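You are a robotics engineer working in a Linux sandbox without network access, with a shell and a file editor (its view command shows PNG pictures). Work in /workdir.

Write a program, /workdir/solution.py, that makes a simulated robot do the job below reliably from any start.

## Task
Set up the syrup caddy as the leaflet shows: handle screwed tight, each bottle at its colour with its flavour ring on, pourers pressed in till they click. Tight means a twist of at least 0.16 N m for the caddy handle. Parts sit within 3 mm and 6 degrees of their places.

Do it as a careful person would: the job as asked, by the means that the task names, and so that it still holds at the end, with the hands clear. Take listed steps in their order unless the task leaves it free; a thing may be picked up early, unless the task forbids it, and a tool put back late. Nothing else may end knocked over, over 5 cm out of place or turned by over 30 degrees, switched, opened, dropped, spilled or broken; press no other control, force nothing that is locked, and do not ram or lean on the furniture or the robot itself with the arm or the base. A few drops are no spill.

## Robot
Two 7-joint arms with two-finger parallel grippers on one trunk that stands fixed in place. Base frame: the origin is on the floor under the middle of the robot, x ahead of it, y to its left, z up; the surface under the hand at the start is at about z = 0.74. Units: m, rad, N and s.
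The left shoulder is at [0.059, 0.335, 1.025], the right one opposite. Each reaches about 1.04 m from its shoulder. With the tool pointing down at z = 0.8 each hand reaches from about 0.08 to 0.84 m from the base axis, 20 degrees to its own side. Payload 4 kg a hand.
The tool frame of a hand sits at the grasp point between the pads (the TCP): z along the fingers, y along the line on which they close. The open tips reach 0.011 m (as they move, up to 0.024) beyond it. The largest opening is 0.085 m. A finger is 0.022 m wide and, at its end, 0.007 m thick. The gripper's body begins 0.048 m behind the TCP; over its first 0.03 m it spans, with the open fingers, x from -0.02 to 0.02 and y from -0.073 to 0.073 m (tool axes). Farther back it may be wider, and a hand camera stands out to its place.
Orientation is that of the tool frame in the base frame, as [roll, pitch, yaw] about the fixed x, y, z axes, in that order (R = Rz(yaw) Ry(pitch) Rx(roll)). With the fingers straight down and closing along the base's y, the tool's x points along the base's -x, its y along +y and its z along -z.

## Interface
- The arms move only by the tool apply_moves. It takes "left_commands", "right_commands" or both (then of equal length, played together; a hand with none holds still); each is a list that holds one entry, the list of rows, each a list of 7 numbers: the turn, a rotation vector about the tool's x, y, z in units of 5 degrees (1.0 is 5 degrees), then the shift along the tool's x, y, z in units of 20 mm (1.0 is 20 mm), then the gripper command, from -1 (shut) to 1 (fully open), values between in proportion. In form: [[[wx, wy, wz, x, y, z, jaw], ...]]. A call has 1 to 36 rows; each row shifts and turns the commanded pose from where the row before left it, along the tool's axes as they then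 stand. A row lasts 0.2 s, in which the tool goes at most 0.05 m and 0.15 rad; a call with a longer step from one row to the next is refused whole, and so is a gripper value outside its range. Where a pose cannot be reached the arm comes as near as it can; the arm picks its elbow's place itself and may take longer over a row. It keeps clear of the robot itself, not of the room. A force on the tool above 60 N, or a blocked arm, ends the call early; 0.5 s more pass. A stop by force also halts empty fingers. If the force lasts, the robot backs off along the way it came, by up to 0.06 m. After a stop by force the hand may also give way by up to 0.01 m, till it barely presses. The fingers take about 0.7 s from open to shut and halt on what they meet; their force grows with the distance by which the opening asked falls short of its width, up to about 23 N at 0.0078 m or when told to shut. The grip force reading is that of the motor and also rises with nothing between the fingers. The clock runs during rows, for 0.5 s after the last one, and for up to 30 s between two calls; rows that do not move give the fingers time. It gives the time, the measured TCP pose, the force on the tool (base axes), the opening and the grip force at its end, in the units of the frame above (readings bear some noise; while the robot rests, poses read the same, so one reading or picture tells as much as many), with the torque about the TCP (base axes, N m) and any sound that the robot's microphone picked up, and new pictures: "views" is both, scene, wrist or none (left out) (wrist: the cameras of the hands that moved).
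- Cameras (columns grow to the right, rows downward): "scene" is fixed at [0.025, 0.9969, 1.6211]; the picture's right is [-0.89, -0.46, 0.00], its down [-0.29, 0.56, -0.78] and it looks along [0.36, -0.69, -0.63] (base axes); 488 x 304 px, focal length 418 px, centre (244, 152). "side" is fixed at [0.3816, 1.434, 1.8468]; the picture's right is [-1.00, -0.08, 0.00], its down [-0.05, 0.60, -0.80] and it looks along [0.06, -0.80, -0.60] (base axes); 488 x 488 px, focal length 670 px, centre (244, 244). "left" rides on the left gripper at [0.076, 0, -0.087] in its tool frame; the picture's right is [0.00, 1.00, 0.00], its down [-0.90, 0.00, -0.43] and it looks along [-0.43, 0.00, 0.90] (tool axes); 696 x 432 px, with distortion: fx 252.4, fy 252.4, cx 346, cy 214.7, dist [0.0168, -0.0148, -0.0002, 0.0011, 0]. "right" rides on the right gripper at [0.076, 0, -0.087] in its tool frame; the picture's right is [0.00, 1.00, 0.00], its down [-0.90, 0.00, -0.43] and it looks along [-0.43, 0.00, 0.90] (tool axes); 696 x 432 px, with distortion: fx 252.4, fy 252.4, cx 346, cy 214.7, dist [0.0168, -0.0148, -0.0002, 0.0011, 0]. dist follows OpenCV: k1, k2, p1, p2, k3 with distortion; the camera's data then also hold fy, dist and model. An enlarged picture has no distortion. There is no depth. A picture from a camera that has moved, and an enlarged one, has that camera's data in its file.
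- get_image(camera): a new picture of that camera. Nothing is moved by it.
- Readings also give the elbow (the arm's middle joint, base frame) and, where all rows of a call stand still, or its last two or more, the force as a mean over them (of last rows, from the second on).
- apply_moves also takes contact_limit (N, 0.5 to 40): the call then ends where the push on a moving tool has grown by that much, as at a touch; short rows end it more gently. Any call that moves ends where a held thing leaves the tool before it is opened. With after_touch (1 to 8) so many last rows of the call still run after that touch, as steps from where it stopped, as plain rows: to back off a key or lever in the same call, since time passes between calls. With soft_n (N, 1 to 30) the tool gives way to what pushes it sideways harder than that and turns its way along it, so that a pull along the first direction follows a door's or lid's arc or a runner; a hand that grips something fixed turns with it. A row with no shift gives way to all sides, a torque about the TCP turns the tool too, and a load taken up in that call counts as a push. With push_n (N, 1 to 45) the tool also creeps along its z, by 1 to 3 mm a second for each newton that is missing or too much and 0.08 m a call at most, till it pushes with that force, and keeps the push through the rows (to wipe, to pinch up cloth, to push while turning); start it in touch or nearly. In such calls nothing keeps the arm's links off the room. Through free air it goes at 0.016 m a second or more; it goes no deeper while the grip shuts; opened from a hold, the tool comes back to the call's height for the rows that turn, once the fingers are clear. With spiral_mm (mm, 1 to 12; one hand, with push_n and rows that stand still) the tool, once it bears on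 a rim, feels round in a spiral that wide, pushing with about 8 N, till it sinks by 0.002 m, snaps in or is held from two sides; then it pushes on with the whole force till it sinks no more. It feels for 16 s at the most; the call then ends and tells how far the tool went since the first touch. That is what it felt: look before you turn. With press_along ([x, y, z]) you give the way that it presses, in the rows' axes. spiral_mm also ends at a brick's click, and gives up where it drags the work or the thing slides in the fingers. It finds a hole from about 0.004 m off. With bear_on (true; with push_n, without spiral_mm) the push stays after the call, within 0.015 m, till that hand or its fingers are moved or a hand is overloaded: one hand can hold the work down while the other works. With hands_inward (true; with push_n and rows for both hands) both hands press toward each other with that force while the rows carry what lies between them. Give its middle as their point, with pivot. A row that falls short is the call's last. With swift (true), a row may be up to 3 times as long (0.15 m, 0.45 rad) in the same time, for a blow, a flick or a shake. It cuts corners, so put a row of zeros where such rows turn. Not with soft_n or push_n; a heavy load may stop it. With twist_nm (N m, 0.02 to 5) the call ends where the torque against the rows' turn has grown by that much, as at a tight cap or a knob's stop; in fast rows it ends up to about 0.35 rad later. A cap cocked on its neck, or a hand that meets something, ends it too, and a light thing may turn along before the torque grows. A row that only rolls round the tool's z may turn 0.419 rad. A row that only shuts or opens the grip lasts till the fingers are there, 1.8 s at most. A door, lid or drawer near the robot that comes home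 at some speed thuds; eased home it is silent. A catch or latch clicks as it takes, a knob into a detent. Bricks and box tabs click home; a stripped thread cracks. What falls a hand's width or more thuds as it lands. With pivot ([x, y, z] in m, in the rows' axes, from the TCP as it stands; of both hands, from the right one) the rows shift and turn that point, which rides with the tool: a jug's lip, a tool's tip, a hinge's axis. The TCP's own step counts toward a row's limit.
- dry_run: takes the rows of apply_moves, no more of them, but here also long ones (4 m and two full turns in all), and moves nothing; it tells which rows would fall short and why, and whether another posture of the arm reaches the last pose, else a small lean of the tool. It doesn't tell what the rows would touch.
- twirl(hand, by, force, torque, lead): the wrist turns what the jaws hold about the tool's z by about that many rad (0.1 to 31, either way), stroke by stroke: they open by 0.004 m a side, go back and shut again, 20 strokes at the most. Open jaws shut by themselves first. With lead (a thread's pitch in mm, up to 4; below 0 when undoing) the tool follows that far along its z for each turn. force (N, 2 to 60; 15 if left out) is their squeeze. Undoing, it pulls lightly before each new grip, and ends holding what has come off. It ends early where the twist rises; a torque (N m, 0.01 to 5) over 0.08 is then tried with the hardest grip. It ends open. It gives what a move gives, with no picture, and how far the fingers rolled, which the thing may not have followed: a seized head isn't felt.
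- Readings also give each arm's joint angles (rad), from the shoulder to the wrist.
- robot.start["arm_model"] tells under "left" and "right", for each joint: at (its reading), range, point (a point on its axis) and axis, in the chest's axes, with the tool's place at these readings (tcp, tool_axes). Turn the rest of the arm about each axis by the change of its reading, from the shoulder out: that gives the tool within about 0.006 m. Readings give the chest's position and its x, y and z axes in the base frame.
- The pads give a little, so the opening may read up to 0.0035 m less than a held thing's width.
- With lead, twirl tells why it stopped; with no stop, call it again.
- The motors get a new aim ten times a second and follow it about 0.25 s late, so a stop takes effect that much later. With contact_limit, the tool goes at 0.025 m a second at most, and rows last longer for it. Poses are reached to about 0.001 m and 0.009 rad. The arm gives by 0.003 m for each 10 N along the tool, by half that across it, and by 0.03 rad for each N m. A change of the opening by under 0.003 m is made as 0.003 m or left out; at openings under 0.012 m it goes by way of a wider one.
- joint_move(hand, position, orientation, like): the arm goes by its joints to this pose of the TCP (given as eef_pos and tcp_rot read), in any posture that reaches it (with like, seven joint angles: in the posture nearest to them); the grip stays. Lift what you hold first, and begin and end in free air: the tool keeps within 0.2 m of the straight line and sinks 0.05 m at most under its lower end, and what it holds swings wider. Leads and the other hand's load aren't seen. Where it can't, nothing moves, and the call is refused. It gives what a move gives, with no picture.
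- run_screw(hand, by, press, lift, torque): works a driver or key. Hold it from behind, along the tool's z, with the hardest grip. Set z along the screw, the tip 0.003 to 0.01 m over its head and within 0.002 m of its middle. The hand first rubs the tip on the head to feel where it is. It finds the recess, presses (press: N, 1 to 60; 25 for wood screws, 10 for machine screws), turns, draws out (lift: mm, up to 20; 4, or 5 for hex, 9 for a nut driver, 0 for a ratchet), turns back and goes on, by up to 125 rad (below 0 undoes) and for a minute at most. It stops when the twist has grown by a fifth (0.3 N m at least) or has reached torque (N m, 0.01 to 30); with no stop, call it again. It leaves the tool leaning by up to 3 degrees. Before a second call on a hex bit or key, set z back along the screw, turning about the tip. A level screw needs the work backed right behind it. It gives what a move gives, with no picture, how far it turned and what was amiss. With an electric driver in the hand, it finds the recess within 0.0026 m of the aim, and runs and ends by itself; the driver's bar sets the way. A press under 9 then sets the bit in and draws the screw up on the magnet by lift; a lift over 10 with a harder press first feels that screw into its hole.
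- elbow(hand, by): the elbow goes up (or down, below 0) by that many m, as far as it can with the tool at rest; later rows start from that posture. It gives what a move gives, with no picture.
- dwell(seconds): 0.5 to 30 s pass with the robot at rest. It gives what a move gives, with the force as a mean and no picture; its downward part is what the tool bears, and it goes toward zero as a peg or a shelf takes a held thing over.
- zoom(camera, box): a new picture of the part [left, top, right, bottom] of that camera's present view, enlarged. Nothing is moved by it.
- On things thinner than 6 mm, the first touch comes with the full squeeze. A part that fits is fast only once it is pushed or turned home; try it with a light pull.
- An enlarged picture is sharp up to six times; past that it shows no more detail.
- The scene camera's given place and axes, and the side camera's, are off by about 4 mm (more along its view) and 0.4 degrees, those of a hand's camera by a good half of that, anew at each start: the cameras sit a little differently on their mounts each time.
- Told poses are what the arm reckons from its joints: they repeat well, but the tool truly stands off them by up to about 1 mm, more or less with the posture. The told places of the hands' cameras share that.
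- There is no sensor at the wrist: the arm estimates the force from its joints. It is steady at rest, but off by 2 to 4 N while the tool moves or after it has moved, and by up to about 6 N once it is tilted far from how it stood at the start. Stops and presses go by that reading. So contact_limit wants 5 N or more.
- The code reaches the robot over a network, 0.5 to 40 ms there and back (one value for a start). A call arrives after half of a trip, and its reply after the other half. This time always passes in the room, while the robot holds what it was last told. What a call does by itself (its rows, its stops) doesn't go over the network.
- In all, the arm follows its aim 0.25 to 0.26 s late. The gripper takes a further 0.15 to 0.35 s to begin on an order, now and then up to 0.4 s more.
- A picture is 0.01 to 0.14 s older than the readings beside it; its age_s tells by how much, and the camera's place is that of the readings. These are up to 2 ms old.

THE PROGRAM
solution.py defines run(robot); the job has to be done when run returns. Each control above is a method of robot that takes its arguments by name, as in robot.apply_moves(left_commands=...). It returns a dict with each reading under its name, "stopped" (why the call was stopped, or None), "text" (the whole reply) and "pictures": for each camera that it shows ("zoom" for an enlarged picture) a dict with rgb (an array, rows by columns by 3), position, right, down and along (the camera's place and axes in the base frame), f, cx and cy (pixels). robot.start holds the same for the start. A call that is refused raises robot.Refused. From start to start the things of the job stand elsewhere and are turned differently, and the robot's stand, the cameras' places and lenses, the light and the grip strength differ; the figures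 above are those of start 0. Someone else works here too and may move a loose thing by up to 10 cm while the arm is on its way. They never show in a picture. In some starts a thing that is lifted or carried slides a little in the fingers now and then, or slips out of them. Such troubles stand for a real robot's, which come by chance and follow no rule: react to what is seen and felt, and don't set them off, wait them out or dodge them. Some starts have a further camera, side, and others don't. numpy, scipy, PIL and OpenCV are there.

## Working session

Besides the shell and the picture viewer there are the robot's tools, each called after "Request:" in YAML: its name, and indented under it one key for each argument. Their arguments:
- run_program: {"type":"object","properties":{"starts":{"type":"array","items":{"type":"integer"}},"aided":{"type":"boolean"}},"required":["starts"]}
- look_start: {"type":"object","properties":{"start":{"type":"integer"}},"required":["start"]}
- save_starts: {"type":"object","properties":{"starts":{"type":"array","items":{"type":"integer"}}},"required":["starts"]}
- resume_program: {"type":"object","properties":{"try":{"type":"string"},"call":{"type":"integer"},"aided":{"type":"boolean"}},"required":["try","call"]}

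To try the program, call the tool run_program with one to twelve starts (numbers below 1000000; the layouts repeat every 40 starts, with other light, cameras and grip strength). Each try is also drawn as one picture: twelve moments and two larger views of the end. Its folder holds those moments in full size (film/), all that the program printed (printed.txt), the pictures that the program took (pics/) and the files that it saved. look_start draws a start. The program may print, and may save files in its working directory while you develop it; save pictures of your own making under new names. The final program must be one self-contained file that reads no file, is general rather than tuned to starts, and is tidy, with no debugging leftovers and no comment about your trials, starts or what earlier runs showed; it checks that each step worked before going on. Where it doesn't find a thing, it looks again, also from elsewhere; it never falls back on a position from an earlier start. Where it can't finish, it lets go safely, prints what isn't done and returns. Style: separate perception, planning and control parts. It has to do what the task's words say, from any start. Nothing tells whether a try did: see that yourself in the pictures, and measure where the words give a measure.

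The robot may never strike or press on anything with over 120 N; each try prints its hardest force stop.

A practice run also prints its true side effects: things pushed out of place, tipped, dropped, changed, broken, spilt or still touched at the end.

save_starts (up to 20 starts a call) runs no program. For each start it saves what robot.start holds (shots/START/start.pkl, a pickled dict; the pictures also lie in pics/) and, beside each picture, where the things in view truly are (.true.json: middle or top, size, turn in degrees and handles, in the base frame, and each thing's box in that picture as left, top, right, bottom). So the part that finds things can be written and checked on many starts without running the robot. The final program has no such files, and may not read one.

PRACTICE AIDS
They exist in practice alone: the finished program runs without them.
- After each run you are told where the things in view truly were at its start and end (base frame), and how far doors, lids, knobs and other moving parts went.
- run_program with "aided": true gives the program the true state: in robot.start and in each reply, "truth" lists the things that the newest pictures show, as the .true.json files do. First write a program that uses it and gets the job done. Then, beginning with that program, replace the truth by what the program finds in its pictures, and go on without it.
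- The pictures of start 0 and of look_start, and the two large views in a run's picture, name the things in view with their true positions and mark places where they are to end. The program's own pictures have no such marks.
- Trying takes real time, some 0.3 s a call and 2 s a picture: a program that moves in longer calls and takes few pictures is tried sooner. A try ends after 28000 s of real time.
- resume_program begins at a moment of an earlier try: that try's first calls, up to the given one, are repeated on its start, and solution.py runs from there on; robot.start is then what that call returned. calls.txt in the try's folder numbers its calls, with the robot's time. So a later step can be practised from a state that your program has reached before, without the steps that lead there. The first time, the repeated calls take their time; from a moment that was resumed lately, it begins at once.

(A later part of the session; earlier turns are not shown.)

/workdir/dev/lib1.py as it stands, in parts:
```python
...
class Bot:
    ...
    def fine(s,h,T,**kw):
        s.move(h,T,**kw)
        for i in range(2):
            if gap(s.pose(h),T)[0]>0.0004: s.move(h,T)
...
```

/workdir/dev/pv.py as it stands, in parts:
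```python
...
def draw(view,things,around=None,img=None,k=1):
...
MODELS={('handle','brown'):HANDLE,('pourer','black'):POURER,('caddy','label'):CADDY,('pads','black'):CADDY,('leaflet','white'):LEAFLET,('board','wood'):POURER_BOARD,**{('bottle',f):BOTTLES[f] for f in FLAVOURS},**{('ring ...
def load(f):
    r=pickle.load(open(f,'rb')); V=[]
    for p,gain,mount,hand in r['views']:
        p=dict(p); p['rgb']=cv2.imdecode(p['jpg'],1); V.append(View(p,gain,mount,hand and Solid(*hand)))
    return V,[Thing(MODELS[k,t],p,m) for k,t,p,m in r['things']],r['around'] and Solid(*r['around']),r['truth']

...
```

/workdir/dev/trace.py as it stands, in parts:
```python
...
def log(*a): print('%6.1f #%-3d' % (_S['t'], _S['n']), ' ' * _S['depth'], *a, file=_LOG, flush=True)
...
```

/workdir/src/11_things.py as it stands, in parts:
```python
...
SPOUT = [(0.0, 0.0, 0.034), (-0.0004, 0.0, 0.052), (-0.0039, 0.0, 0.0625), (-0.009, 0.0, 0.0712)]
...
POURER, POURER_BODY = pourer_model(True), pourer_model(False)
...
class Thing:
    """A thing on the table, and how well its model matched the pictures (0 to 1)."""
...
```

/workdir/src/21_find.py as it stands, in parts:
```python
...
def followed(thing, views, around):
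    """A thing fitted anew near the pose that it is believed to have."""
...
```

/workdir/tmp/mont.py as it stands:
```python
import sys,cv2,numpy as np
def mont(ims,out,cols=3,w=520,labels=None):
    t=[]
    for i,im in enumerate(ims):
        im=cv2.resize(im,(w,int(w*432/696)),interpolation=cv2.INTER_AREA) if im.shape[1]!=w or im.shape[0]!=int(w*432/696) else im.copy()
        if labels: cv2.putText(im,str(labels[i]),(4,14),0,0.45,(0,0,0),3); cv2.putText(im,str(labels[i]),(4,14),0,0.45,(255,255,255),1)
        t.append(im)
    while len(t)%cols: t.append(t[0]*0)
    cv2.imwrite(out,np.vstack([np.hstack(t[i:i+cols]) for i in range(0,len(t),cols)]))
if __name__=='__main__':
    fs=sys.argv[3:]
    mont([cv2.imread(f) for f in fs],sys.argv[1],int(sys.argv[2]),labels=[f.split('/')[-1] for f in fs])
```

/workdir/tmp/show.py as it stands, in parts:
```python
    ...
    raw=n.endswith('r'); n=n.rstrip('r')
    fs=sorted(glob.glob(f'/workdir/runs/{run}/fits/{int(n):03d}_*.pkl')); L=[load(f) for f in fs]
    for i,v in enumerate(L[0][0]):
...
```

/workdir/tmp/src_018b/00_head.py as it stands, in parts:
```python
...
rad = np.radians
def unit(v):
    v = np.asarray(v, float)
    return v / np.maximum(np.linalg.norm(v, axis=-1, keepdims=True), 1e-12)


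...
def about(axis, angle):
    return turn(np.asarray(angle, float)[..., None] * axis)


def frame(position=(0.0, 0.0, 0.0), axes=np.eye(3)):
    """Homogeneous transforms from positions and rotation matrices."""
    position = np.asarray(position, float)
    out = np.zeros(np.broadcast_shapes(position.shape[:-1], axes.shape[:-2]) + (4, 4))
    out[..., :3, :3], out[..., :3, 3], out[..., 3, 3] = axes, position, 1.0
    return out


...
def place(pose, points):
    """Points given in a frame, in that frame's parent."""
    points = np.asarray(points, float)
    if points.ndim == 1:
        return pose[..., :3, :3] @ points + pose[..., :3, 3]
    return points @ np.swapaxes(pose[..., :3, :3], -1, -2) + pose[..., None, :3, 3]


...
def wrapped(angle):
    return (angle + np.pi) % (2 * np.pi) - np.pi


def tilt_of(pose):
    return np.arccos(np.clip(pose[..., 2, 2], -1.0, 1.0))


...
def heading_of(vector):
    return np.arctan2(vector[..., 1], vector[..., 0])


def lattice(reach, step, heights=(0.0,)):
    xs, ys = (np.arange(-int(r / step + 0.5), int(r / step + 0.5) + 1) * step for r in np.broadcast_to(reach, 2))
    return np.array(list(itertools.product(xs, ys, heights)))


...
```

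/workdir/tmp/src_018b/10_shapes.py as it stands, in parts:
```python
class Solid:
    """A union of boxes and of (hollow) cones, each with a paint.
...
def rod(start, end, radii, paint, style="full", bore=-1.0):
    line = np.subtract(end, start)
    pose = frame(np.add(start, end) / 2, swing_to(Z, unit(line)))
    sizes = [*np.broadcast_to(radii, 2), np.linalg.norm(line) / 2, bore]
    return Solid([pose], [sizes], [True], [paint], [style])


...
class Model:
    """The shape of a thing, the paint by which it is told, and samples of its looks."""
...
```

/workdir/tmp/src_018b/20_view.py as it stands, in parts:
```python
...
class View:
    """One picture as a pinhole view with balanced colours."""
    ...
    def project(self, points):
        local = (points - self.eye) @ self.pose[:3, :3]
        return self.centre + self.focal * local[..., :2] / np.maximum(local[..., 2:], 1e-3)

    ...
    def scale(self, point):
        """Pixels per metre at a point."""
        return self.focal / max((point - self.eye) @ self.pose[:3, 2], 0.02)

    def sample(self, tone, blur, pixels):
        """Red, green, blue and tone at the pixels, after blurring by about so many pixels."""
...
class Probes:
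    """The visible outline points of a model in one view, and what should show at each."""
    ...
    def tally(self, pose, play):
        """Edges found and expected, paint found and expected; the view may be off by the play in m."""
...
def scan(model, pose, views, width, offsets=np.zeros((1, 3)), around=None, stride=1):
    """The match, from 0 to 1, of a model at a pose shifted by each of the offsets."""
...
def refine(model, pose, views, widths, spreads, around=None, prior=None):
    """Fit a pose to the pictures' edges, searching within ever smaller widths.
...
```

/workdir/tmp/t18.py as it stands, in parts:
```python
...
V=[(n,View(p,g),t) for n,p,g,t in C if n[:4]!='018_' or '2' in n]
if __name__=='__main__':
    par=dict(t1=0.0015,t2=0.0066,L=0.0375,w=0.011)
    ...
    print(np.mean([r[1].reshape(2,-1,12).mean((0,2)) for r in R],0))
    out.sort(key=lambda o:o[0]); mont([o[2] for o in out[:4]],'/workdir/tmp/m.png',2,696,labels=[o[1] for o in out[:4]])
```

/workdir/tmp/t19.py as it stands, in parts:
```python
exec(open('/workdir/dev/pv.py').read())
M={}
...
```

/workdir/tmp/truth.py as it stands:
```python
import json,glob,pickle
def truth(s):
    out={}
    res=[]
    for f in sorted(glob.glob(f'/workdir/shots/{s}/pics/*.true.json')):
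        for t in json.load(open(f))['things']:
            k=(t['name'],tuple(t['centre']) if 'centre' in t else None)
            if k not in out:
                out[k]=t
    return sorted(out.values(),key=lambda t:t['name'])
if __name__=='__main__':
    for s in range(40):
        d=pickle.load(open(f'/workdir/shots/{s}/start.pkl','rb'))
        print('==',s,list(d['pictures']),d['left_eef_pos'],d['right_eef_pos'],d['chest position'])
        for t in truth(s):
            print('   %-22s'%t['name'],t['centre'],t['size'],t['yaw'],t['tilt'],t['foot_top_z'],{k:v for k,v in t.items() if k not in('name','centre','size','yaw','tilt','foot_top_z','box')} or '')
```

```bash
cd /workdir; cat > tmp/h1.py <<'EOF'
import re,glob,sys,numpy as np
for tag in ('_close_look','fit_held'):
  for f in sorted(glob.glob(f'/workdir/runs/{sys.argv[1]}_*/log.txt')):
    out=[]
    for l in open(f):
        m=re.search(r'#(\d+) += '+tag+r' .*pourer/bla m(\S+) \[([^\]]*)\] t(\d+) h(\S+) ERR.* t(\d+) y(\S+)',l)
        if m and int(m[4])<8 and int(m[6])<8:
            z=float(m[3].split()[2]); e=(float(m[5])-float(m[7])+180)%360-180; out.append(('*' if z>0.88 else '')+'%d'%e+('(#%s)'%m[1] if abs(e)>6 else ''))
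    print(tag,f.split('start')[1][:-8],' '.join(out))
EOF
python3 tmp/h1.py 019; awk '/=== pourer cherry/{p=1} p' runs/019_start8/log.txt | cut -c1-200 | grep -v "followed caddy\|route" | head -50
```

```text
_close_look 0 3 -19(#367) -1 *-4 *0 *0 3 2 0 0 *-10(#689) *1 *1
_close_look 1 1 -1 *1 -3 0 *3
_close_look 11 0 *-1 0 *0 *-1 *0 *1
_close_look 2 1 -1 4 2 *2 -1 5 *1 *0 *-5 *-1 *-2 *4 *1
_close_look 28 1 -7(#346) *-6 *-4 *-5 *-3 *-2
_close_look 37 -2 -2 -2 -2 *0 *-17(#506) *-10(#521) *2 *1 0 *-1 -9(#597) *-7(#627) *-1 *0 *-5 *-1 *-46(#764) *0 *-97(#804) *-6 *1 *-30(#864) *0 *36(#903)
_close_look 8 0 -28(#320) *-6 *0 *0 4 1 *-2 *-1
_close_look 9 1 *0 7(#368) *0 *-1 1 1
fit_held 0 -19(#378) *-19(#382) 2 *2 *3 6 6 2 *2 *2 *3 *3 2 3 2 *1 *2
fit_held 1 1 *1 *1 1 *0 *1 1 *1 *1 1 *0 *2 *2 *2 *1
fit_held 11 1 *0 *-1 2 *2 *3 *-2 *-2 *12(#460) *12(#469) *12(#478) *12(#487) *-7(#552) *-9(#563) *-8(#574) *-8(#585) *-2 *-3
fit_held 2 0 *0 *1 2 *2 *2 2 *-31(#497) *-31(#500) *-1 *-1 *-1
fit_held 28 3 *3 *4 -3 *-3 *-3 *15(#417) *14(#420) *-2 *-2
fit_held 37 -2 *-2 0 *0 *2 -5 *-5 *-5 *11(#708) *12(#711)
fit_held 8 -27(#328) *-26(#332) *-27(#335) 0 *8(#396) *8(#399) 2 *-66(#480) *-46(#508) *-46(#511)
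fit_held 9 -1 *0 *0 8(#377) *8(#379) *8(#382) -2 *-1 *-1 -2 *-1 *-1
1164.2 #463  > _advance =================== pourer cherry
1185.1 #467   = _close_look pourer 3 pourer/bla m0.82 [ 0.8164 -0.1287  0.7637] t67 h9 ERR[-0.6  1.3  2.7] t67 y-53 (1.1s)
1185.1 #467   = transfer right h0.022 at [ 0.797 -0.132  0.774] lean 23 cam+0.4 out [0.    0.    0.041] -> caddy [ 0.635 -0.049  0.86 ] 
1185.1 #467   > pick pourer 3
1204.7 #471    = followed pourer/bla m0.80 [ 0.8176 -0.1332  0.7637] t67 h9 ERR[ 0.6 -3.2  2.7] t67 y-53 d[ 1.2 -4.5 -0.1] 
1207.9 #473    . apply r {'contact_limit': 7} [ 0.7983 -0.1371  0.7736] F [-1.6, -3.4, 1.2] Tz 0.16 w 0.0416 0.1 
1211.1 #476    = fit_held pourer/bla m0.32 [ 0.8183 -0.1336  0.8046] t67 h9 ERR[ 0.3 -0.6  2.6] t66 y-55 d[0.5 0.2 0.1] 0.2deg 
1211.1 #476   > put 
1211.1 #476    = placing right h0.022 at [ 0.628 -0.064  0.882] lean 90 cam+1.0 out [0.    0.    0.039] 
1220.1 #480    = fit_held pourer/bla m0.49 [ 0.6352 -0.0495  0.9346] t4 h-81 ERR[-1.8 -2.5  1.6] t0 y-15 d[0.2 0.3 1.7] 4.1deg 
1220.1 #481    > look_round [0.6353 0.0473 0.7706]
1225.3 #482     . joint r  [ 0.7444 -0.3116  0.9257] F [-2.3, -2.0, 0.9] Tz -0.28 w 0.0 20.1 heard: thud | stopped (right hand): the held thing left the tool
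1225.3 #482     POSTURE [-0.1167  0.1133 -0.169  -0.0458  0.2725 -0.1677 -0.302 ]
1225.3 #482     !! TROUBLE in travel the arm did not arrive: stopped (right hand): the held thing left the tool; the commanded pose is now the measured one
1225.3 #482  > make_safe 
1225.3 #482   > set_down 
1227.7 #483   . apply r {'contact_limit': 9} [ 0.7442 -0.31    0.9653] F [-2.6, 0.6, -1.5] Tz -0.51 w 0.0 20.3 
1227.7 #483   > set_down 
1227.7 #483  > _advance =================== pourer cherry
1244.1 #487   = refound pourer/bla m0.02 [ 0.7542 -0.301   0.7891] t3 h1 ERR[-15.8 107.   34.1] t90 y249 
1244.1 #487   = _close_look pourer 3 pourer/bla m0.02 [ 0.7542 -0.301   0.7891] t3 h1 ERR[-15.8 107.   34.1] t90 y249 
1244.1 #487   > look_round [ 0.7575 -0.3064  0.77  ]
1258.5 #491   = _leads pourer 3 0.65 [ 0.771 -0.395  0.756] t88 
1274.8 #495   = _close_look pourer 3 pourer/bla m0.63 [ 0.7687 -0.407   0.7553] t89 h-111 ERR[-1.3  1.   0.3] t90 y249 
1274.8 #495   = transfer right h0.022 at [ 0.772 -0.398  0.771] lean 14 cam-0.2 out [0.   0.   0.04] -> caddy [ 0.635 -0.049  0.86 ] 
1274.8 #495   > pick pourer 3
1288.7 #498    = followed pourer/bla m0.84 [ 0.7678 -0.408   0.755 ] t89 h-111 ERR[-2.2  0.   0. ] t90 y249 d[-1.  -0.9 -0.2] 
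1292.4 #501    . apply r {'contact_limit': 7} [ 0.7713 -0.3997  0.7718] F [-2.1, -3.0, 0.3] Tz -0.25 w 0.0416 0.0 
1293.2 #502    . apply r {'contact_limit': 7} [ 0.7712 -0.3996  0.7718] F [-2.2, -3.0, 0.4] Tz -0.25 w 0.0416 0.1 
1296.1 #505    = fit_held pourer/bla m0.81 [ 0.7663 -0.4073  0.7937] t89 h-111 ERR[-1.7  0.7 -0.3] t90 y249 d[0.3 1.  1. ] 0.9deg 
1296.1 #505   > put 
1296.1 #505    = placing right h0.022 at [ 0.625 -0.063  0.886] lean 75 cam+1.0 out [0.    0.    0.039] 
1305.7 #508    = fit_held pourer/bla m0.63 [ 0.6354 -0.0496  0.9322] t3 h-1 ERR[ 1.4 -0.6 -2.8] t0 y45 d[-2.3  0.5  2. ] 3.3deg 
1307.3 #510    . apply r {'contact_limit': 9} [ 0.6272 -0.0618  0.9209] F [-2.2, 0.4, -1.8] Tz -0.64 w 0.0292 25.0 
1307.3 #511    = fit_held pourer/bla m0.77 [ 0.6383 -0.0485  0.9264] t1 h-1 ERR[ 1.3 -1.5 -3.6] t4 y45 d[-0.2  0.4 -0.2] 0.4deg 
1309.1 #513    . apply r {'contact_limit': 7} [ 0.6288 -0.0605  0.9128] F [-2.1, 0.1, -0.9] Tz -0.56 w 0.0292 24.5 
1313.1 #514    . apply r {'contact_limit': 7} [ 0.629  -0.059   0.8877] F [-1.0, 1.3, 1.1] Tz -0.59 w 0.0292 24.2 stopped in row 16 (right hand): touch
1313.1 #514    = _lower -2.3 mm 
1320.2 #515   . apply r {'contact_limit': 26} [ 0.6296 -0.059   0.8839] F [-2.5, -1.2, 2.1] Tz -0.58 w 0.0292 25.6 heard: snap | stopped in row 33 (right hand): touch
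1322.5 #518   = followed pourer/bla m0.81 [ 0.6386 -0.0481  0.8955] t0 h-0 ERR[ 1.6 -2.1  0.5] t0 y47 d[-0.6 -0.8 -0.1] 
1322.5 #518   = _shows_seated True 
1322.5 #518  > _review 
1322.5 #518   > look_round [0.6392 0.0487 0.7706]
1337.8 #524    = followed board/woo m0.89 [0.6491 0.3472 0.7388] t0 h1 d[ 0.2  0.3 -0.2] 
1337.8 #524   = followed bottle/gra m0.74 [0.6386 0.1462 0.8198] t1 h3 ERR[0.6 1.2 1.8] t0 y122 d[-1.1  2.   1.4] 
1337.8 #524   = followed bottle/lem m0.69 [0.6403 0.0087 0.8191] t0 h-0 ERR[ 3.3 -1.3  1.1] t0 y-6 d[1.  0.7 0.7] 
1337.8 #524   = followed pourer/bla m0.87 [0.6378 0.0903 0.8974] t0 h-2 ERR[ 0.8 -0.7  2.4] t0 y0 d[-2.   2.3  2. ] 
1337.8 #524   = followed bottle/che m0.79 [ 0.6387 -0.0445  0.818 ] t1 h0 ERR[1.7 1.5 0. ] t0 y122 d[-0.3  3.3 -0.5] 
1337.8 #524   = followed ring/che m0.66 [ 0.6403 -0.0456  0.853 ] t5 h0 ERR[3.3 0.4 3. ] t0 y120 d[1.1 2.3 2.5] 
1337.8 #524   = followed ring/gra m0.57 [0.6414 0.1435 0.8498] t3 h-0 ERR[ 3.4 -1.5 -0.2] t0 y46 d[ 1.5 -0.6 -0.6] 
```

```bash
cd /workdir; cat > tmp/show2.py <<'EOF'
exec(open('/workdir/dev/pv.py').read())
ims=[];lab=[]
for a in sys.argv[2:]:
    run,n=a.split(':'); f=sorted(glob.glob(f'/workdir/runs/{run}/fits/{int(n):03d}_*.pkl'))[0]; V,T,A,_=load(f)
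    for v in V:
        img=draw(v,[]); c=v.project(place(T[1].pose,0.04*Z)); h=0.045*v.scale(T[1].middle)
        M=np.array([[170/h,0,170-c[0]*170/h],[0,170/h,170-c[1]*170/h]]); im=cv2.warpAffine(img,M,(340,340),flags=cv2.INTER_CUBIC)
        cv2.putText(im,a[9:],(4,14),0,0.45,(255,255,255),1); ims.append(im)
c=int(sys.argv[1])
while len(ims)%c: ims.append(ims[0]*0)
cv2.imwrite('/workdir/tmp/m.png',np.vstack([np.hstack(ims[i:i+c]) for i in range(0,len(ims),c)]))
EOF
python3 tmp/show2.py 4 019_start0:367 019_start0:689 019_start8:320 019_start37:506 019_start37:764 019_start37:804
```

```text
(no output)
```

View /workdir/tmp/m.png

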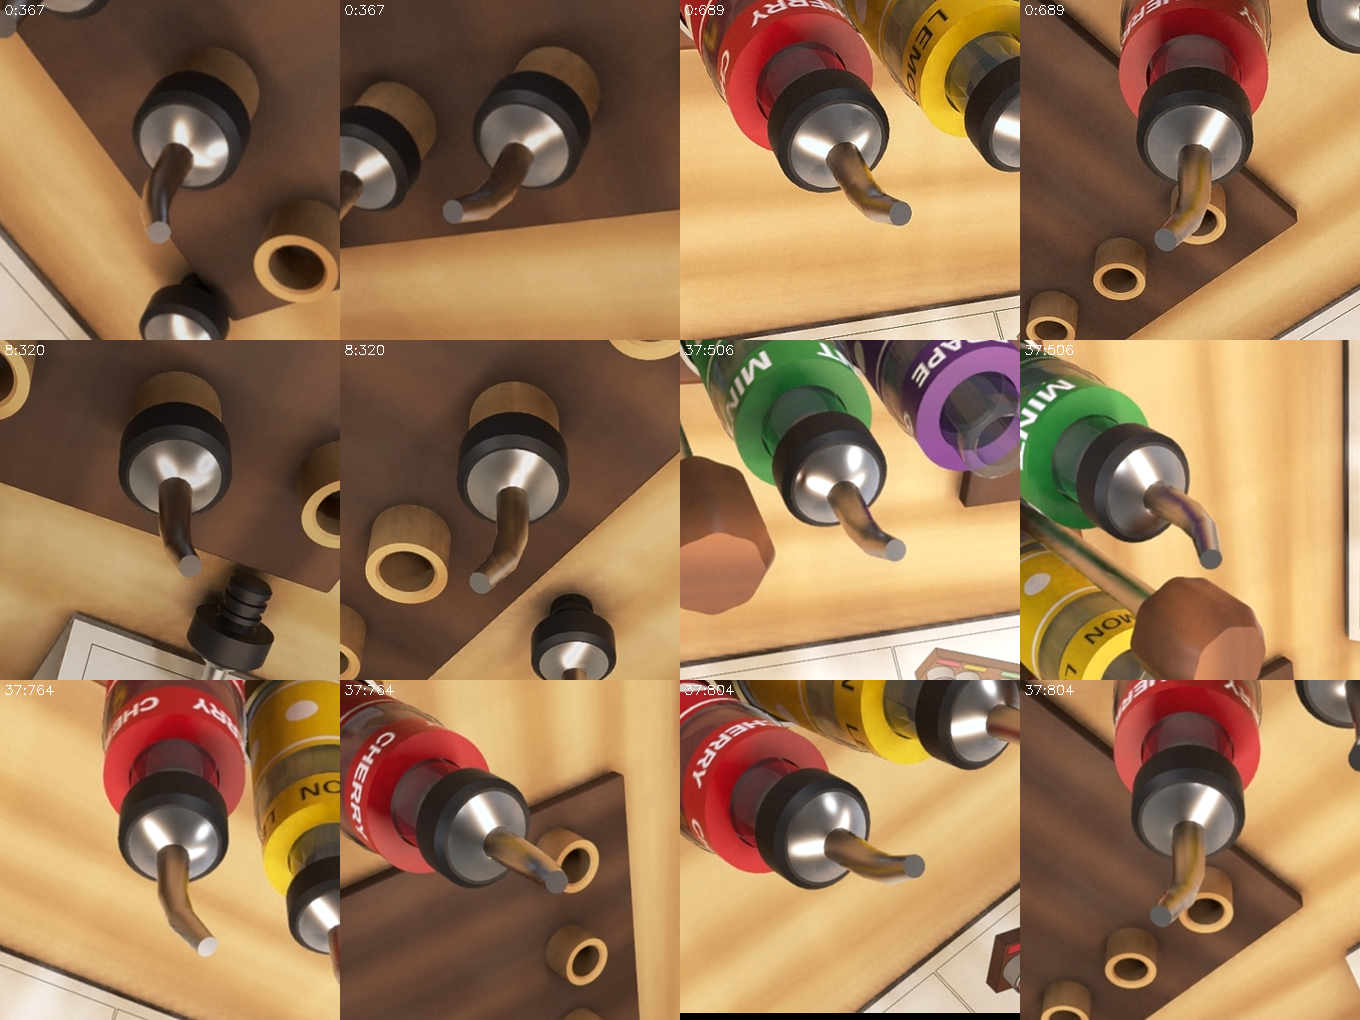

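```bash
cd /workdir; cat >> dev/pv.py <<'EOF'

import re as _re, os as _os
_MOUNTS=pickle.load(open('/workdir/tmp/mounts.pkl','rb')); _load=load
def load(f):
    run=f.split('runs/')[1].split('/')[0]
    if run+'l' not in _MOUNTS: return _load(f)
    old=[np.array(x.split(),float) for x in _re.findall(r'calibrate \[(.*?)\]',open(f'/workdir/runs/{run}/log.txt').read())]
    r=pickle.load(open(f,'rb')); V=[]
    for p,gain,mount,hand in r['views']:
        k=np.argmin([np.linalg.norm(mount[:3,3]*1e3-o) for o in old])
        p=dict(p); p['rgb']=cv2.imdecode(p['jpg'],1); V.append(View(p,gain,_MOUNTS[run+'lr'[k]],hand and Solid(*hand)))
    return V,[Thing(MODELS[k,t],p,m) for k,t,p,m in r['things']],r['around'] and Solid(*r['around']),r['truth']
EOF
cat > tmp/t20.py <<'EOF'
exec(open('/workdir/dev/pv.py').read())
cases=[]
for f in sorted(glob.glob('/workdir/runs/01[89]_*/fits/*_refound.pkl')):
    r=pickle.load(open(f,'rb')); k,t,p,m=r['things'][1]
    if k!='pourer' or m<0.4: continue
    tt=[x for x in r['truth'] if x['name']=='pourer']
    if not tt: continue
    c=place(p,0.036*Z); x=min(tt,key=lambda x:np.linalg.norm(c-x['centre']))
    if x['tilt']>1 or np.linalg.norm(c-x['centre'])>0.008: continue
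    V,T,A,_=load(f); b=followed(Thing(POURER_BODY,p),V,A)
    cases.append((f,b.pose,x))
pickle.dump(cases,open('/workdir/tmp/spouts.pkl','wb')); print(len(cases), np.percentile([np.degrees(tilt_of(c[1])) for c in cases],[50,90,100]))
EOF
cat > tmp/t21.py <<'EOF'
exec(open('/workdir/dev/pv.py').read())
cases=pickle.load(open('/workdir/tmp/spouts.pkl','rb'))
def endmodel(k):
    tip=[rod(SPOUT[1],SPOUT[2],(0.0036,0.003),'steel','sides'),rod(SPOUT[2],SPOUT[3],(0.003,0.0025),'steel','sides')]+[rod(np.subtract(SPOUT[3],1e-5*unit(np.subtract(SPOUT[3],SPOUT[2]))),SPOUT[3],0.0025,'steel','top')]*k
    return Model('spout',tip,'black',0.001,0.06)
END=endmodel(2)
UP=(0.01,0.01,0.005,0.001,0.001,0.3)
res=[]
for f,p,x in cases:
    V,T,A,_=load(f); t0=time.time()
    mid=place(p,POURER.middle); ax=np.eye(3); p=frame(mid-ax@POURER.middle,ax)
    p=refine(POURER_BODY,p,V,(0.001,0.0006),UP,A); p=frame(p[:3,3])
    hs=rad(np.arange(0,360,6)); S=[]
    for h in hs:
        q=p@frame(axes=about(Z,h)); tot=np.array([0,4.])
        for v in V:
            pr=Probes(END,q,v)
            if len(pr.points): tot+=pr.tally(q,0.0007)[:2]
        S.append(tot[0]/tot[1])
    S=np.array(S); S2=(np.roll(S,1)+S+np.roll(S,-1))/3; h=hs[S2.argmax()]; far=np.abs(wrapped(hs-h))>rad(25)
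    q=p@frame(axes=about(Z,h)); q2=refine(POURER,q,V,(0.001,0.0006,0.0004),UP,A)
    e=lambda h:np.degrees(wrapped(h-rad(x['yaw']+90)))
    res.append((e(h),e(heading_of(q2[:3,0])),S.max(),S[far].max(),time.time()-t0,p[2,3]>0.84))
    if abs(res[-1][1])>3.5 or S.max()-S[far].max()<0.2: print(f[14:],np.round(res[-1],2))
R=np.array(res); print(np.percentile(np.abs(R),[0,50,90,100],axis=0).round(2)); c=R[:,5]>0; print(c.sum(),R[c].mean(0),R[c].std(0))
EOF
export OMP_NUM_THREADS=1 OPENBLAS_NUM_THREADS=1; python3 tmp/t20.py; python3 tmp/t21.py
```

```text
122 [0.2652 0.6291 1.5598]
018_start26/fits/058_refound.pkl [-6.   -7.21  0.63  0.32  0.32  0.  ]
019_start2/fits/034_refound.pkl [6.   5.96 0.75 0.49 0.22 0.  ]
019_start2/fits/447_refound.pkl [6.   6.3  0.74 0.51 0.23 0.  ]
019_start2/fits/627_refound.pkl [7.   4.11 0.84 0.45 0.29 1.  ]
019_start28/fits/346_refound.pkl [-5.   -4.49  0.8   0.51  0.22  0.  ]
019_start28/fits/509_refound.pkl [-8.   -4.43  0.83  0.47  0.33  1.  ]
019_start37/fits/032_refound.pkl [-3.   -3.59  0.85  0.42  0.23  0.  ]
019_start37/fits/421_refound.pkl [-6.   -4.36  0.88  0.44  0.24  0.  ]
019_start37/fits/436_refound.pkl [-6.   -5.43  0.88  0.41  0.23  0.  ]
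019_start37/fits/764_refound.pkl [ -8.   -19.78   0.63   0.46   0.31   1.  ]
[[ 0.    0.01  0.48  0.23  0.21  0.  ]
 [ 1.    0.84  0.81  0.39  0.28  1.  ]
 [ 5.    2.75  0.86  0.47  0.33  1.  ]
 [ 8.   19.78  0.89  0.58  0.48  1.  ]]
63 [-0.2222 -0.2019  0.7933  0.3856  0.3076  1.    ] [2.4198 2.7949 0.0771 0.0576 0.0399 0.    ]
```

```bash
cd /workdir; cat > tmp/t22.py <<'EOF'
exec(open('/workdir/dev/pv.py').read())
cases=pickle.load(open('/workdir/tmp/spouts.pkl','rb'))
d=unit(np.subtract(SPOUT[3],SPOUT[2]))
def tipshift(v,q,R=0.0025,reach=0.0016):
    a=np.linspace(0,2*np.pi,32,endpoint=False); u=np.cross(Y,d); ring=np.outer(np.cos(a),u)+np.outer(np.sin(a),Y)
    c=place(q,np.array(SPOUT[3])); s=v.scale(c); px=v.project(place(q,SPOUT[3]+R*ring)); n=unit(np.roll(px,-1,0)-np.roll(px,1,0))[:,::-1]*(1,-1)
    best=np.zeros(2)
    for rr,st in((reach*s,1.0),(1.0,0.2)):
        off=best+lattice(rr,st)[:,:2]; p=px+off[:,None]
        A,B=(np.sqrt(v.sample('black',0.7,p+k*1.2*n)[...,:3]) for k in(-1,1)); con=np.linalg.norm(A-B,axis=-1); sc=(con/(con+0.1)).mean(1); best=off[sc.argmax()]
    return best/s,sc.max()
if __name__=='__main__':
  rows=[]
  for f,p,x in cases:
    if x['tilt']>0 or p[2,3]<0.84: continue
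    V,T,A,_=load(f); mid=place(p,POURER.middle); p=frame(mid-POURER.middle)
    for v in V:
        q=refine(POURER_BODY,p,[v],(0.002,0.001,0.0005),(0.005,0.005,0.002,0.0001,0.0001,0.0001),A); q=frame(q[:3,3],about(Z,rad(x['yaw']+90)))
        sh,sc=tipshift(v,q); c=place(q,np.array(SPOUT[3])); s=v.scale(c)
        up=(v.project(c+1e-3*Z)-v.project(c))/s*1e3; side=unit(up)[::-1]*(1,-1); ray=unit(c-v.eye)
        rows.append((f[14:],sh@unit(up)*1e3,sh@side*1e3,sc,np.degrees(heading_of(ray)),np.degrees(np.arccos(-ray[2])),s/1e3,x['yaw']+90,[tipshift(v,q,R)[1] for R in(.0023,.0024,.0025,.0026,.0027)]))
  R=np.array([r[1:8] for r in rows]); print(len(R),'\n',np.percentile(R,[0,10,50,90,100],axis=0).round(2)); print(np.mean([r[8] for r in rows],0))
  import collections; by=collections.defaultdict(list)
  for r in rows: by[r[0].split('/')[0]].append(r)
  for k,v in by.items(): print(k,' '.join('(%d,%d:%.2f,%.2f)'%(r[4],r[5],r[1],r[2]) for r in v[:9]))
EOF
export OMP_NUM_THREADS=1 OPENBLAS_NUM_THREADS=1; python3 tmp/t22.py
```

```text
130 
 [[  -1.86   -0.5     0.27 -110.86   14.41    3.78  -40.  ]
 [  -0.41   -0.18    0.54  -48.29   42.47    4.08   -3.  ]
 [  -0.21   -0.03    0.65    7.63   43.76    4.51    0.  ]
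 [   0.01    0.1     0.72   34.61   46.06    4.84   83.  ]
 [   0.13    1.05    0.82  116.24   61.      5.42  251.  ]]
[0.5424 0.6058 0.6405 0.6495 0.636 ]
018_start1 (30,43:-0.28,-0.08) (-48,44:-0.02,0.06)
018_start25 (31,43:-0.17,-0.04) (-32,43:-0.16,-0.11) (31,42:-0.26,-0.04) (-48,43:0.01,-0.13) (31,42:-0.17,0.00) (-48,43:-0.04,-0.23) (116,15:-0.12,0.24) (31,44:-0.34,-0.08) (-34,29:-0.10,-0.12)
018_start26 (46,43:-0.29,-0.10) (-32,43:-0.21,-0.09) (46,43:-0.29,-0.10) (-32,43:-0.21,-0.09) (-110,14:-0.04,0.10) (32,43:-0.33,0.01) (-47,43:-0.26,-0.14)
019_start0 (33,43:-0.31,-0.20) (-46,43:-0.25,-0.30) (31,42:0.05,0.04) (-48,43:0.05,0.00) (30,42:0.05,0.09) (-48,43:0.04,0.05) (33,42:-0.41,-0.13) (-47,42:-0.25,-0.27) (30,42:0.00,0.09)
019_start1 (30,44:-0.19,0.01) (-47,43:-0.02,0.06)
019_start11 (32,42:0.06,0.01) (-47,42:-0.05,0.09) (16,42:0.04,0.04) (-63,43:0.09,0.14) (16,43:0.04,-0.00) (-63,43:0.08,0.14) (28,43:-0.01,-0.05) (-48,45:-0.15,0.04) (32,42:-0.03,-0.13)
019_start2 (32,43:-0.39,-0.12) (-30,43:-0.48,0.02) (30,46:-0.46,-0.10) (-42,45:-0.35,-0.19) (32,44:-0.46,-0.17) (-46,43:-0.31,-0.14) (32,44:-0.45,-0.08) (-47,43:-0.32,-0.01) (31,44:-0.40,-0.08)
019_start28 (26,45:-0.33,0.04) (-47,47:-0.30,-0.01) (30,44:-0.40,0.00) (-47,44:-0.23,-0.01) (42,46:-0.47,-0.16) (-29,47:-0.51,-0.50) (27,44:-0.27,0.04) (-48,45:-0.29,-0.01) (30,44:-0.31,0.09)
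019_start37 (32,41:-0.24,-0.00) (-49,42:-0.26,0.08) (31,43:-0.34,-0.15) (-46,42:-0.27,0.03) (31,42:-0.37,0.01) (-64,28:-0.32,0.29) (50,28:-0.04,0.05) (-30,41:-0.07,-0.14) (48,45:-0.12,0.12)
019_start8 (31,42:-0.20,-0.26) (-48,43:-0.20,-0.20) (31,42:-0.13,-0.08) (-48,42:-0.09,-0.09) (31,43:-0.09,0.00) (-47,43:-0.13,-0.09) (46,44:-1.86,1.05) (-30,43:-0.18,-0.15) (32,43:-0.09,-0.09)
019_start9 (31,43:0.04,-0.09) (-47,43:0.04,0.18) (31,42:0.13,-0.09) (-47,43:-0.01,0.18) (31,44:-0.09,0.05) (-47,44:-0.05,-0.00)
```

```bash
cd /workdir; cat > tmp/t23.py <<'EOF'
exec(open('/workdir/dev/pv.py').read())
cases=pickle.load(open('/workdir/tmp/spouts.pkl','rb'))
def endmodel(k,sides=True):
    tip=[rod(SPOUT[1],SPOUT[2],(0.0036,0.003),'steel','sides'),rod(SPOUT[2],SPOUT[3],(0.003,0.0026),'steel','sides')]*sides+[rod(np.subtract(SPOUT[3],1e-5*unit(np.subtract(SPOUT[3],SPOUT[2]))),SPOUT[3],0.0026,'steel','top')]*k
    return Model('spout',tip,'black',0.001,0.06)
END=endmodel(2); VAR={'e2':END,'e5':endmodel(5),'rim':endmodel(2,False)}
SH=(0.003,0.003,0.001,0.0001,0.0001,0.0001)
res=[]
for f,p,x in cases:
    V,T,A,_=load(f); t0=time.time()
    p=frame(place(p,POURER.middle)-POURER.middle)
    B=[refine(POURER_BODY,p,[v],(0.0015,0.0008,0.0005),SH,A) for v in V]
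    hs=rad(np.arange(0,360,8)); S=[]
    for h in hs:
        tot=np.array([0,4.])
        for v,b in zip(V,B):
            q=b@frame(axes=about(Z,h)); pr=Probes(END,q,v)
            if len(pr.points): tot+=pr.tally(q,0.001)[:2]
        S.append(tot[0]/tot[1])
    S=np.array(S); S2=(np.roll(S,1)+S+np.roll(S,-1))/3; h=hs[S2.argmax()]; far=np.abs(wrapped(hs-h))>rad(25)
    e=lambda h:np.degrees(wrapped(h-rad(x['yaw']+90)))
    row=[e(h)]; fine=h+rad(np.arange(-14,14.1,1)); lifts=np.outer(np.arange(-0.001,0.00051,0.00015),Z)
    for k,M in VAR.items():
        F=np.array([sum(scan(M,b@frame(axes=about(Z,a)),[v],0.0002,lifts) for v,b in zip(V,B)) for a in fine])
        w=np.maximum(F-F.max()+0.04,0).sum(1); row.append(e(fine@w/w.sum()))
    res.append(row+[S.max()-S[far].max(),time.time()-t0,p[2,3]>0.84 and x['tilt']==0])
    if max(np.abs(row[1:]))>3.5: print(f[14:],np.round(res[-1],2),x['tilt'],x['yaw']+90)
R=np.array(res); print(np.percentile(np.abs(R),[0,50,90,100],axis=0).round(2)); c=R[:,-1]>0; print(c.sum(),R[c].mean(0),R[c].std(0),np.abs(R[c]).max(0))
EOF
export OMP_NUM_THREADS=1 OPENBLAS_NUM_THREADS=1; python3 tmp/t23.py; awk '/=== pourer mint/{p=1} p' runs/019_start37/log.txt | cut -c1-190 | grep -v "followed caddy\|route\|make_safe\|set_down" | sed -n '18,62p'
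```

```text
[[0.   0.02 0.   0.   0.24 0.3  0.  ]
 [1.   0.48 0.47 0.45 0.45 0.33 1.  ]
 [5.   1.18 1.16 1.27 0.54 0.4  1.  ]
 [9.   1.97 1.89 1.85 0.65 0.53 1.  ]]
63 [0.127  0.2558 0.2533 0.2222 0.4449 0.3478 1.    ] [2.6755 0.6479 0.6467 0.6891 0.0694 0.0466 0.    ] [9.     1.8471 1.778  1.5705 0.5777 0.5278 1.    ]
1003.1 #432  > _advance =================== pourer mint
1028.4 #436   = _close_look pourer 4 pourer/bla m0.90 [ 0.6538 -0.3751  0.7801] t1 h52 ERR[-1.2  0.9  4.1] t0 y54 
1028.4 #436   = transfer right h0.022 at [ 0.654 -0.375  0.787] lean 1 cam-0.0 out [0.    0.    0.075] -> caddy [0.583 0.089 0.859] 
1028.4 #436   > pick pourer 4
1032.9 #439    = followed pourer/bla m0.85 [ 0.654  -0.3764  0.78  ] t1 h52 ERR[-1.  -0.4  4. ] t0 y54 d[ 0.1 -1.3 -0. ] 
1037.5 #441    . apply r {'contact_limit': 7} [ 0.6539 -0.3767  0.7872] F [-0.5, -1.8, 0.8] Tz -0.07 w 0.0411 0.0 
1040.7 #444    = fit_held pourer/bla m0.84 [ 0.6529 -0.3778  0.8522] t2 h51 ERR[-0.1 -0.8  0.2] t1 y53 d[-1.  -1.   3.4] 1.5deg 
1040.7 #444   > put 
1040.7 #444    = placing right h0.022 at [0.584 0.088 0.906] lean 1 cam+0.0 out [0.008 0.008 0.056] 
1048.6 #448    = fit_held pourer/bla m0.80 [0.5903 0.0976 0.9508] t0 h0 ERR[-2.7 -0.4  0.8] t2 y2 d[-0.4 -0.8 -0. ] 0.2deg 
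1051.0 #450    . apply r {'contact_limit': 9} [0.5858 0.0864 0.9389] F [0.7, -1.4, 0.5] Tz -0.14 w 0.0108 33.0 
1051.0 #451    = fit_held pourer/bla m0.36 [0.5836 0.0868 0.9185] t4 h-0 ERR[-1.4 -0.2  1.5] t12 y4 d[ 2.3 -0.4  9.3] 4.0deg 
1052.5 #453    . apply r {'contact_limit': 7} [0.5866 0.0886 0.9382] F [1.0, -1.5, 0.6] Tz 0.02 w 0.0108 33.1 
1054.4 #454    . apply r {'contact_limit': 7} [0.5864 0.0889 0.9336] F [0.8, -1.4, 1.4] Tz -0.1 w 0.0108 33.2 stopped in row 7 (right hand): touch
1055.9 #455    . apply r {'contact_limit': 7} [0.5867 0.0893 0.9334] F [0.7, -1.0, 1.7] Tz -0.16 w 0.0108 32.9 stopped in row 5 (right hand): touch
1055.9 #455    = _lower 17.9 mm 
1073.0 #456    . apply r {'push_n': 9, 'spiral_mm': 4} [0.5875 0.0902 0.9283] F [1.1, -2.8, 4.8] Tz -0.1 w 0.0108 32.6 the right tool went since the first touch: [0.0005, 0.0009, -0.0047]
1074.6 #457    . apply r {'contact_limit': 7} [0.5883 0.0905 0.9271] F [2.4, -2.3, 0.0] Tz -0.1 w 0.0108 32.7 stopped in row 6 (right hand): touch
1076.0 #458    . apply r {'contact_limit': 7} [0.5877 0.0907 0.9271] F [2.1, -2.1, 0.4] Tz -0.11 w 0.0108 32.7 stopped in row 4 (right hand): touch
1076.0 #458    = _lower 11.6 mm 
1077.1 #460    = fit_held pourer/bla m0.38 [0.5842 0.0893 0.9259] t0 h-0 ERR[-1.8 -0.7  0.9] t13 y4 d[-0.1 -0.2  0. ] 0.1deg 
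1079.0 #462    . apply r {'contact_limit': 7} [0.5861 0.0891 0.9394] F [-0.7, -1.7, -1.0] Tz -0.06 w 0.0108 32.2 
1079.7 #463    . apply r {'contact_limit': 7} [0.5871 0.0892 0.9381] F [-0.7, -1.5, -0.9] Tz -0.11 w 0.0108 33.0 
1080.4 #464    . apply r {'contact_limit': 7} [0.5863 0.0884 0.9394] F [-0.7, -2.1, -0.2] Tz -0.15 w 0.0108 33.0 
1081.1 #465    . apply r {'contact_limit': 7} [0.5862 0.0885 0.9389] F [-1.0, -2.2, -0.2] Tz -0.13 w 0.0108 33.2 
1082.9 #466    . apply r {'contact_limit': 7} [0.587  0.0884 0.9342] F [-0.1, -2.8, 0.1] Tz -0.06 w 0.0108 32.7 stopped in row 7 (right hand): touch
1084.3 #467    . apply r {'contact_limit': 7} [0.5871 0.0885 0.9341] F [0.0, -2.6, -0.7] Tz -0.18 w 0.0108 32.9 stopped in row 5 (right hand): touch
1084.3 #467    = _lower 18.6 mm 
1101.5 #468    . apply r {'push_n': 9, 'spiral_mm': 4} [0.5875 0.0875 0.9324] F [-0.1, -0.6, 4.2] Tz -0.09 w 0.0108 32.7 the right tool went since the first touch: [0.0005, -0.0011, -0.0011]
1103.0 #469    . apply r {'contact_limit': 7} [0.5875 0.0881 0.9326] F [0.4, -1.5, 0.2] Tz -0.12 w 0.0108 32.8 stopped in row 5 (right hand): touch
1103.0 #469    = _lower 17.1 mm 
1104.5 #472    = fit_held pourer/bla m0.39 [0.5847 0.087  0.9263] t1 h0 ERR[-2.3 -1.   1.3] t13 y5 d[ 0.  -0.2  0.1] 0.1deg 
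1106.4 #474    . apply r {'contact_limit': 7} [0.5876 0.0887 0.9389] F [0.6, -1.9, 1.1] Tz -0.14 w 0.0108 32.8 
1107.1 #475    . apply r {'contact_limit': 7} [0.5864 0.0887 0.9384] F [0.7, -1.6, 0.8] Tz -0.04 w 0.0108 33.0 
1109.1 #476    . apply r {'contact_limit': 7} [0.5866 0.089  0.9337] F [0.1, -2.0, 1.2] Tz -0.24 w 0.0108 32.4 stopped in row 8 (right hand): touch
1110.5 #477    . apply r {'contact_limit': 7} [0.5868 0.0891 0.9336] F [0.6, -1.3, 2.0] Tz -0.05 w 0.0108 32.7 stopped in row 5 (right hand): touch
1110.5 #477    = _lower 18.0 mm 
1126.0 #478    . apply r {'push_n': 9, 'spiral_mm': 4} [0.5919 0.088  0.9259] F [0.4, -1.0, 1.3] Tz -0.07 w 0.0108 32.5 the right tool went since the first touch: [0.0049, -0.0009, -0.0073] 
1127.7 #479    . apply r {'contact_limit': 7} [0.5927 0.089  0.925 ] F [0.4, -2.8, 2.7] Tz -0.07 w 0.0108 32.9 stopped in row 6 (right hand): touch
1127.7 #479    = _lower 9.4 mm 
1135.4 #480   . apply r {'contact_limit': 26} [0.5931 0.09   0.9199] F [-1.5, -1.9, 23.2] Tz -0.08 w 0.0108 33.0 
1140.0 #483  > _advance =================== pourer mint
1151.4 #488   = _close_look pourer 4 pourer/bla m0.93 [0.5855 0.0888 0.8995] t0 h7 ERR[-1.5 -1.2  3.5] t0 y7 (1.5s)
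1151.4 #488   > _finish_pourer pourer 4 -7.2
1151.4 #488    = twisting right h0.022 at [0.586 0.089 0.906] lean 0 cam-0.0 out [0.   0.   0.07] by -7 
```

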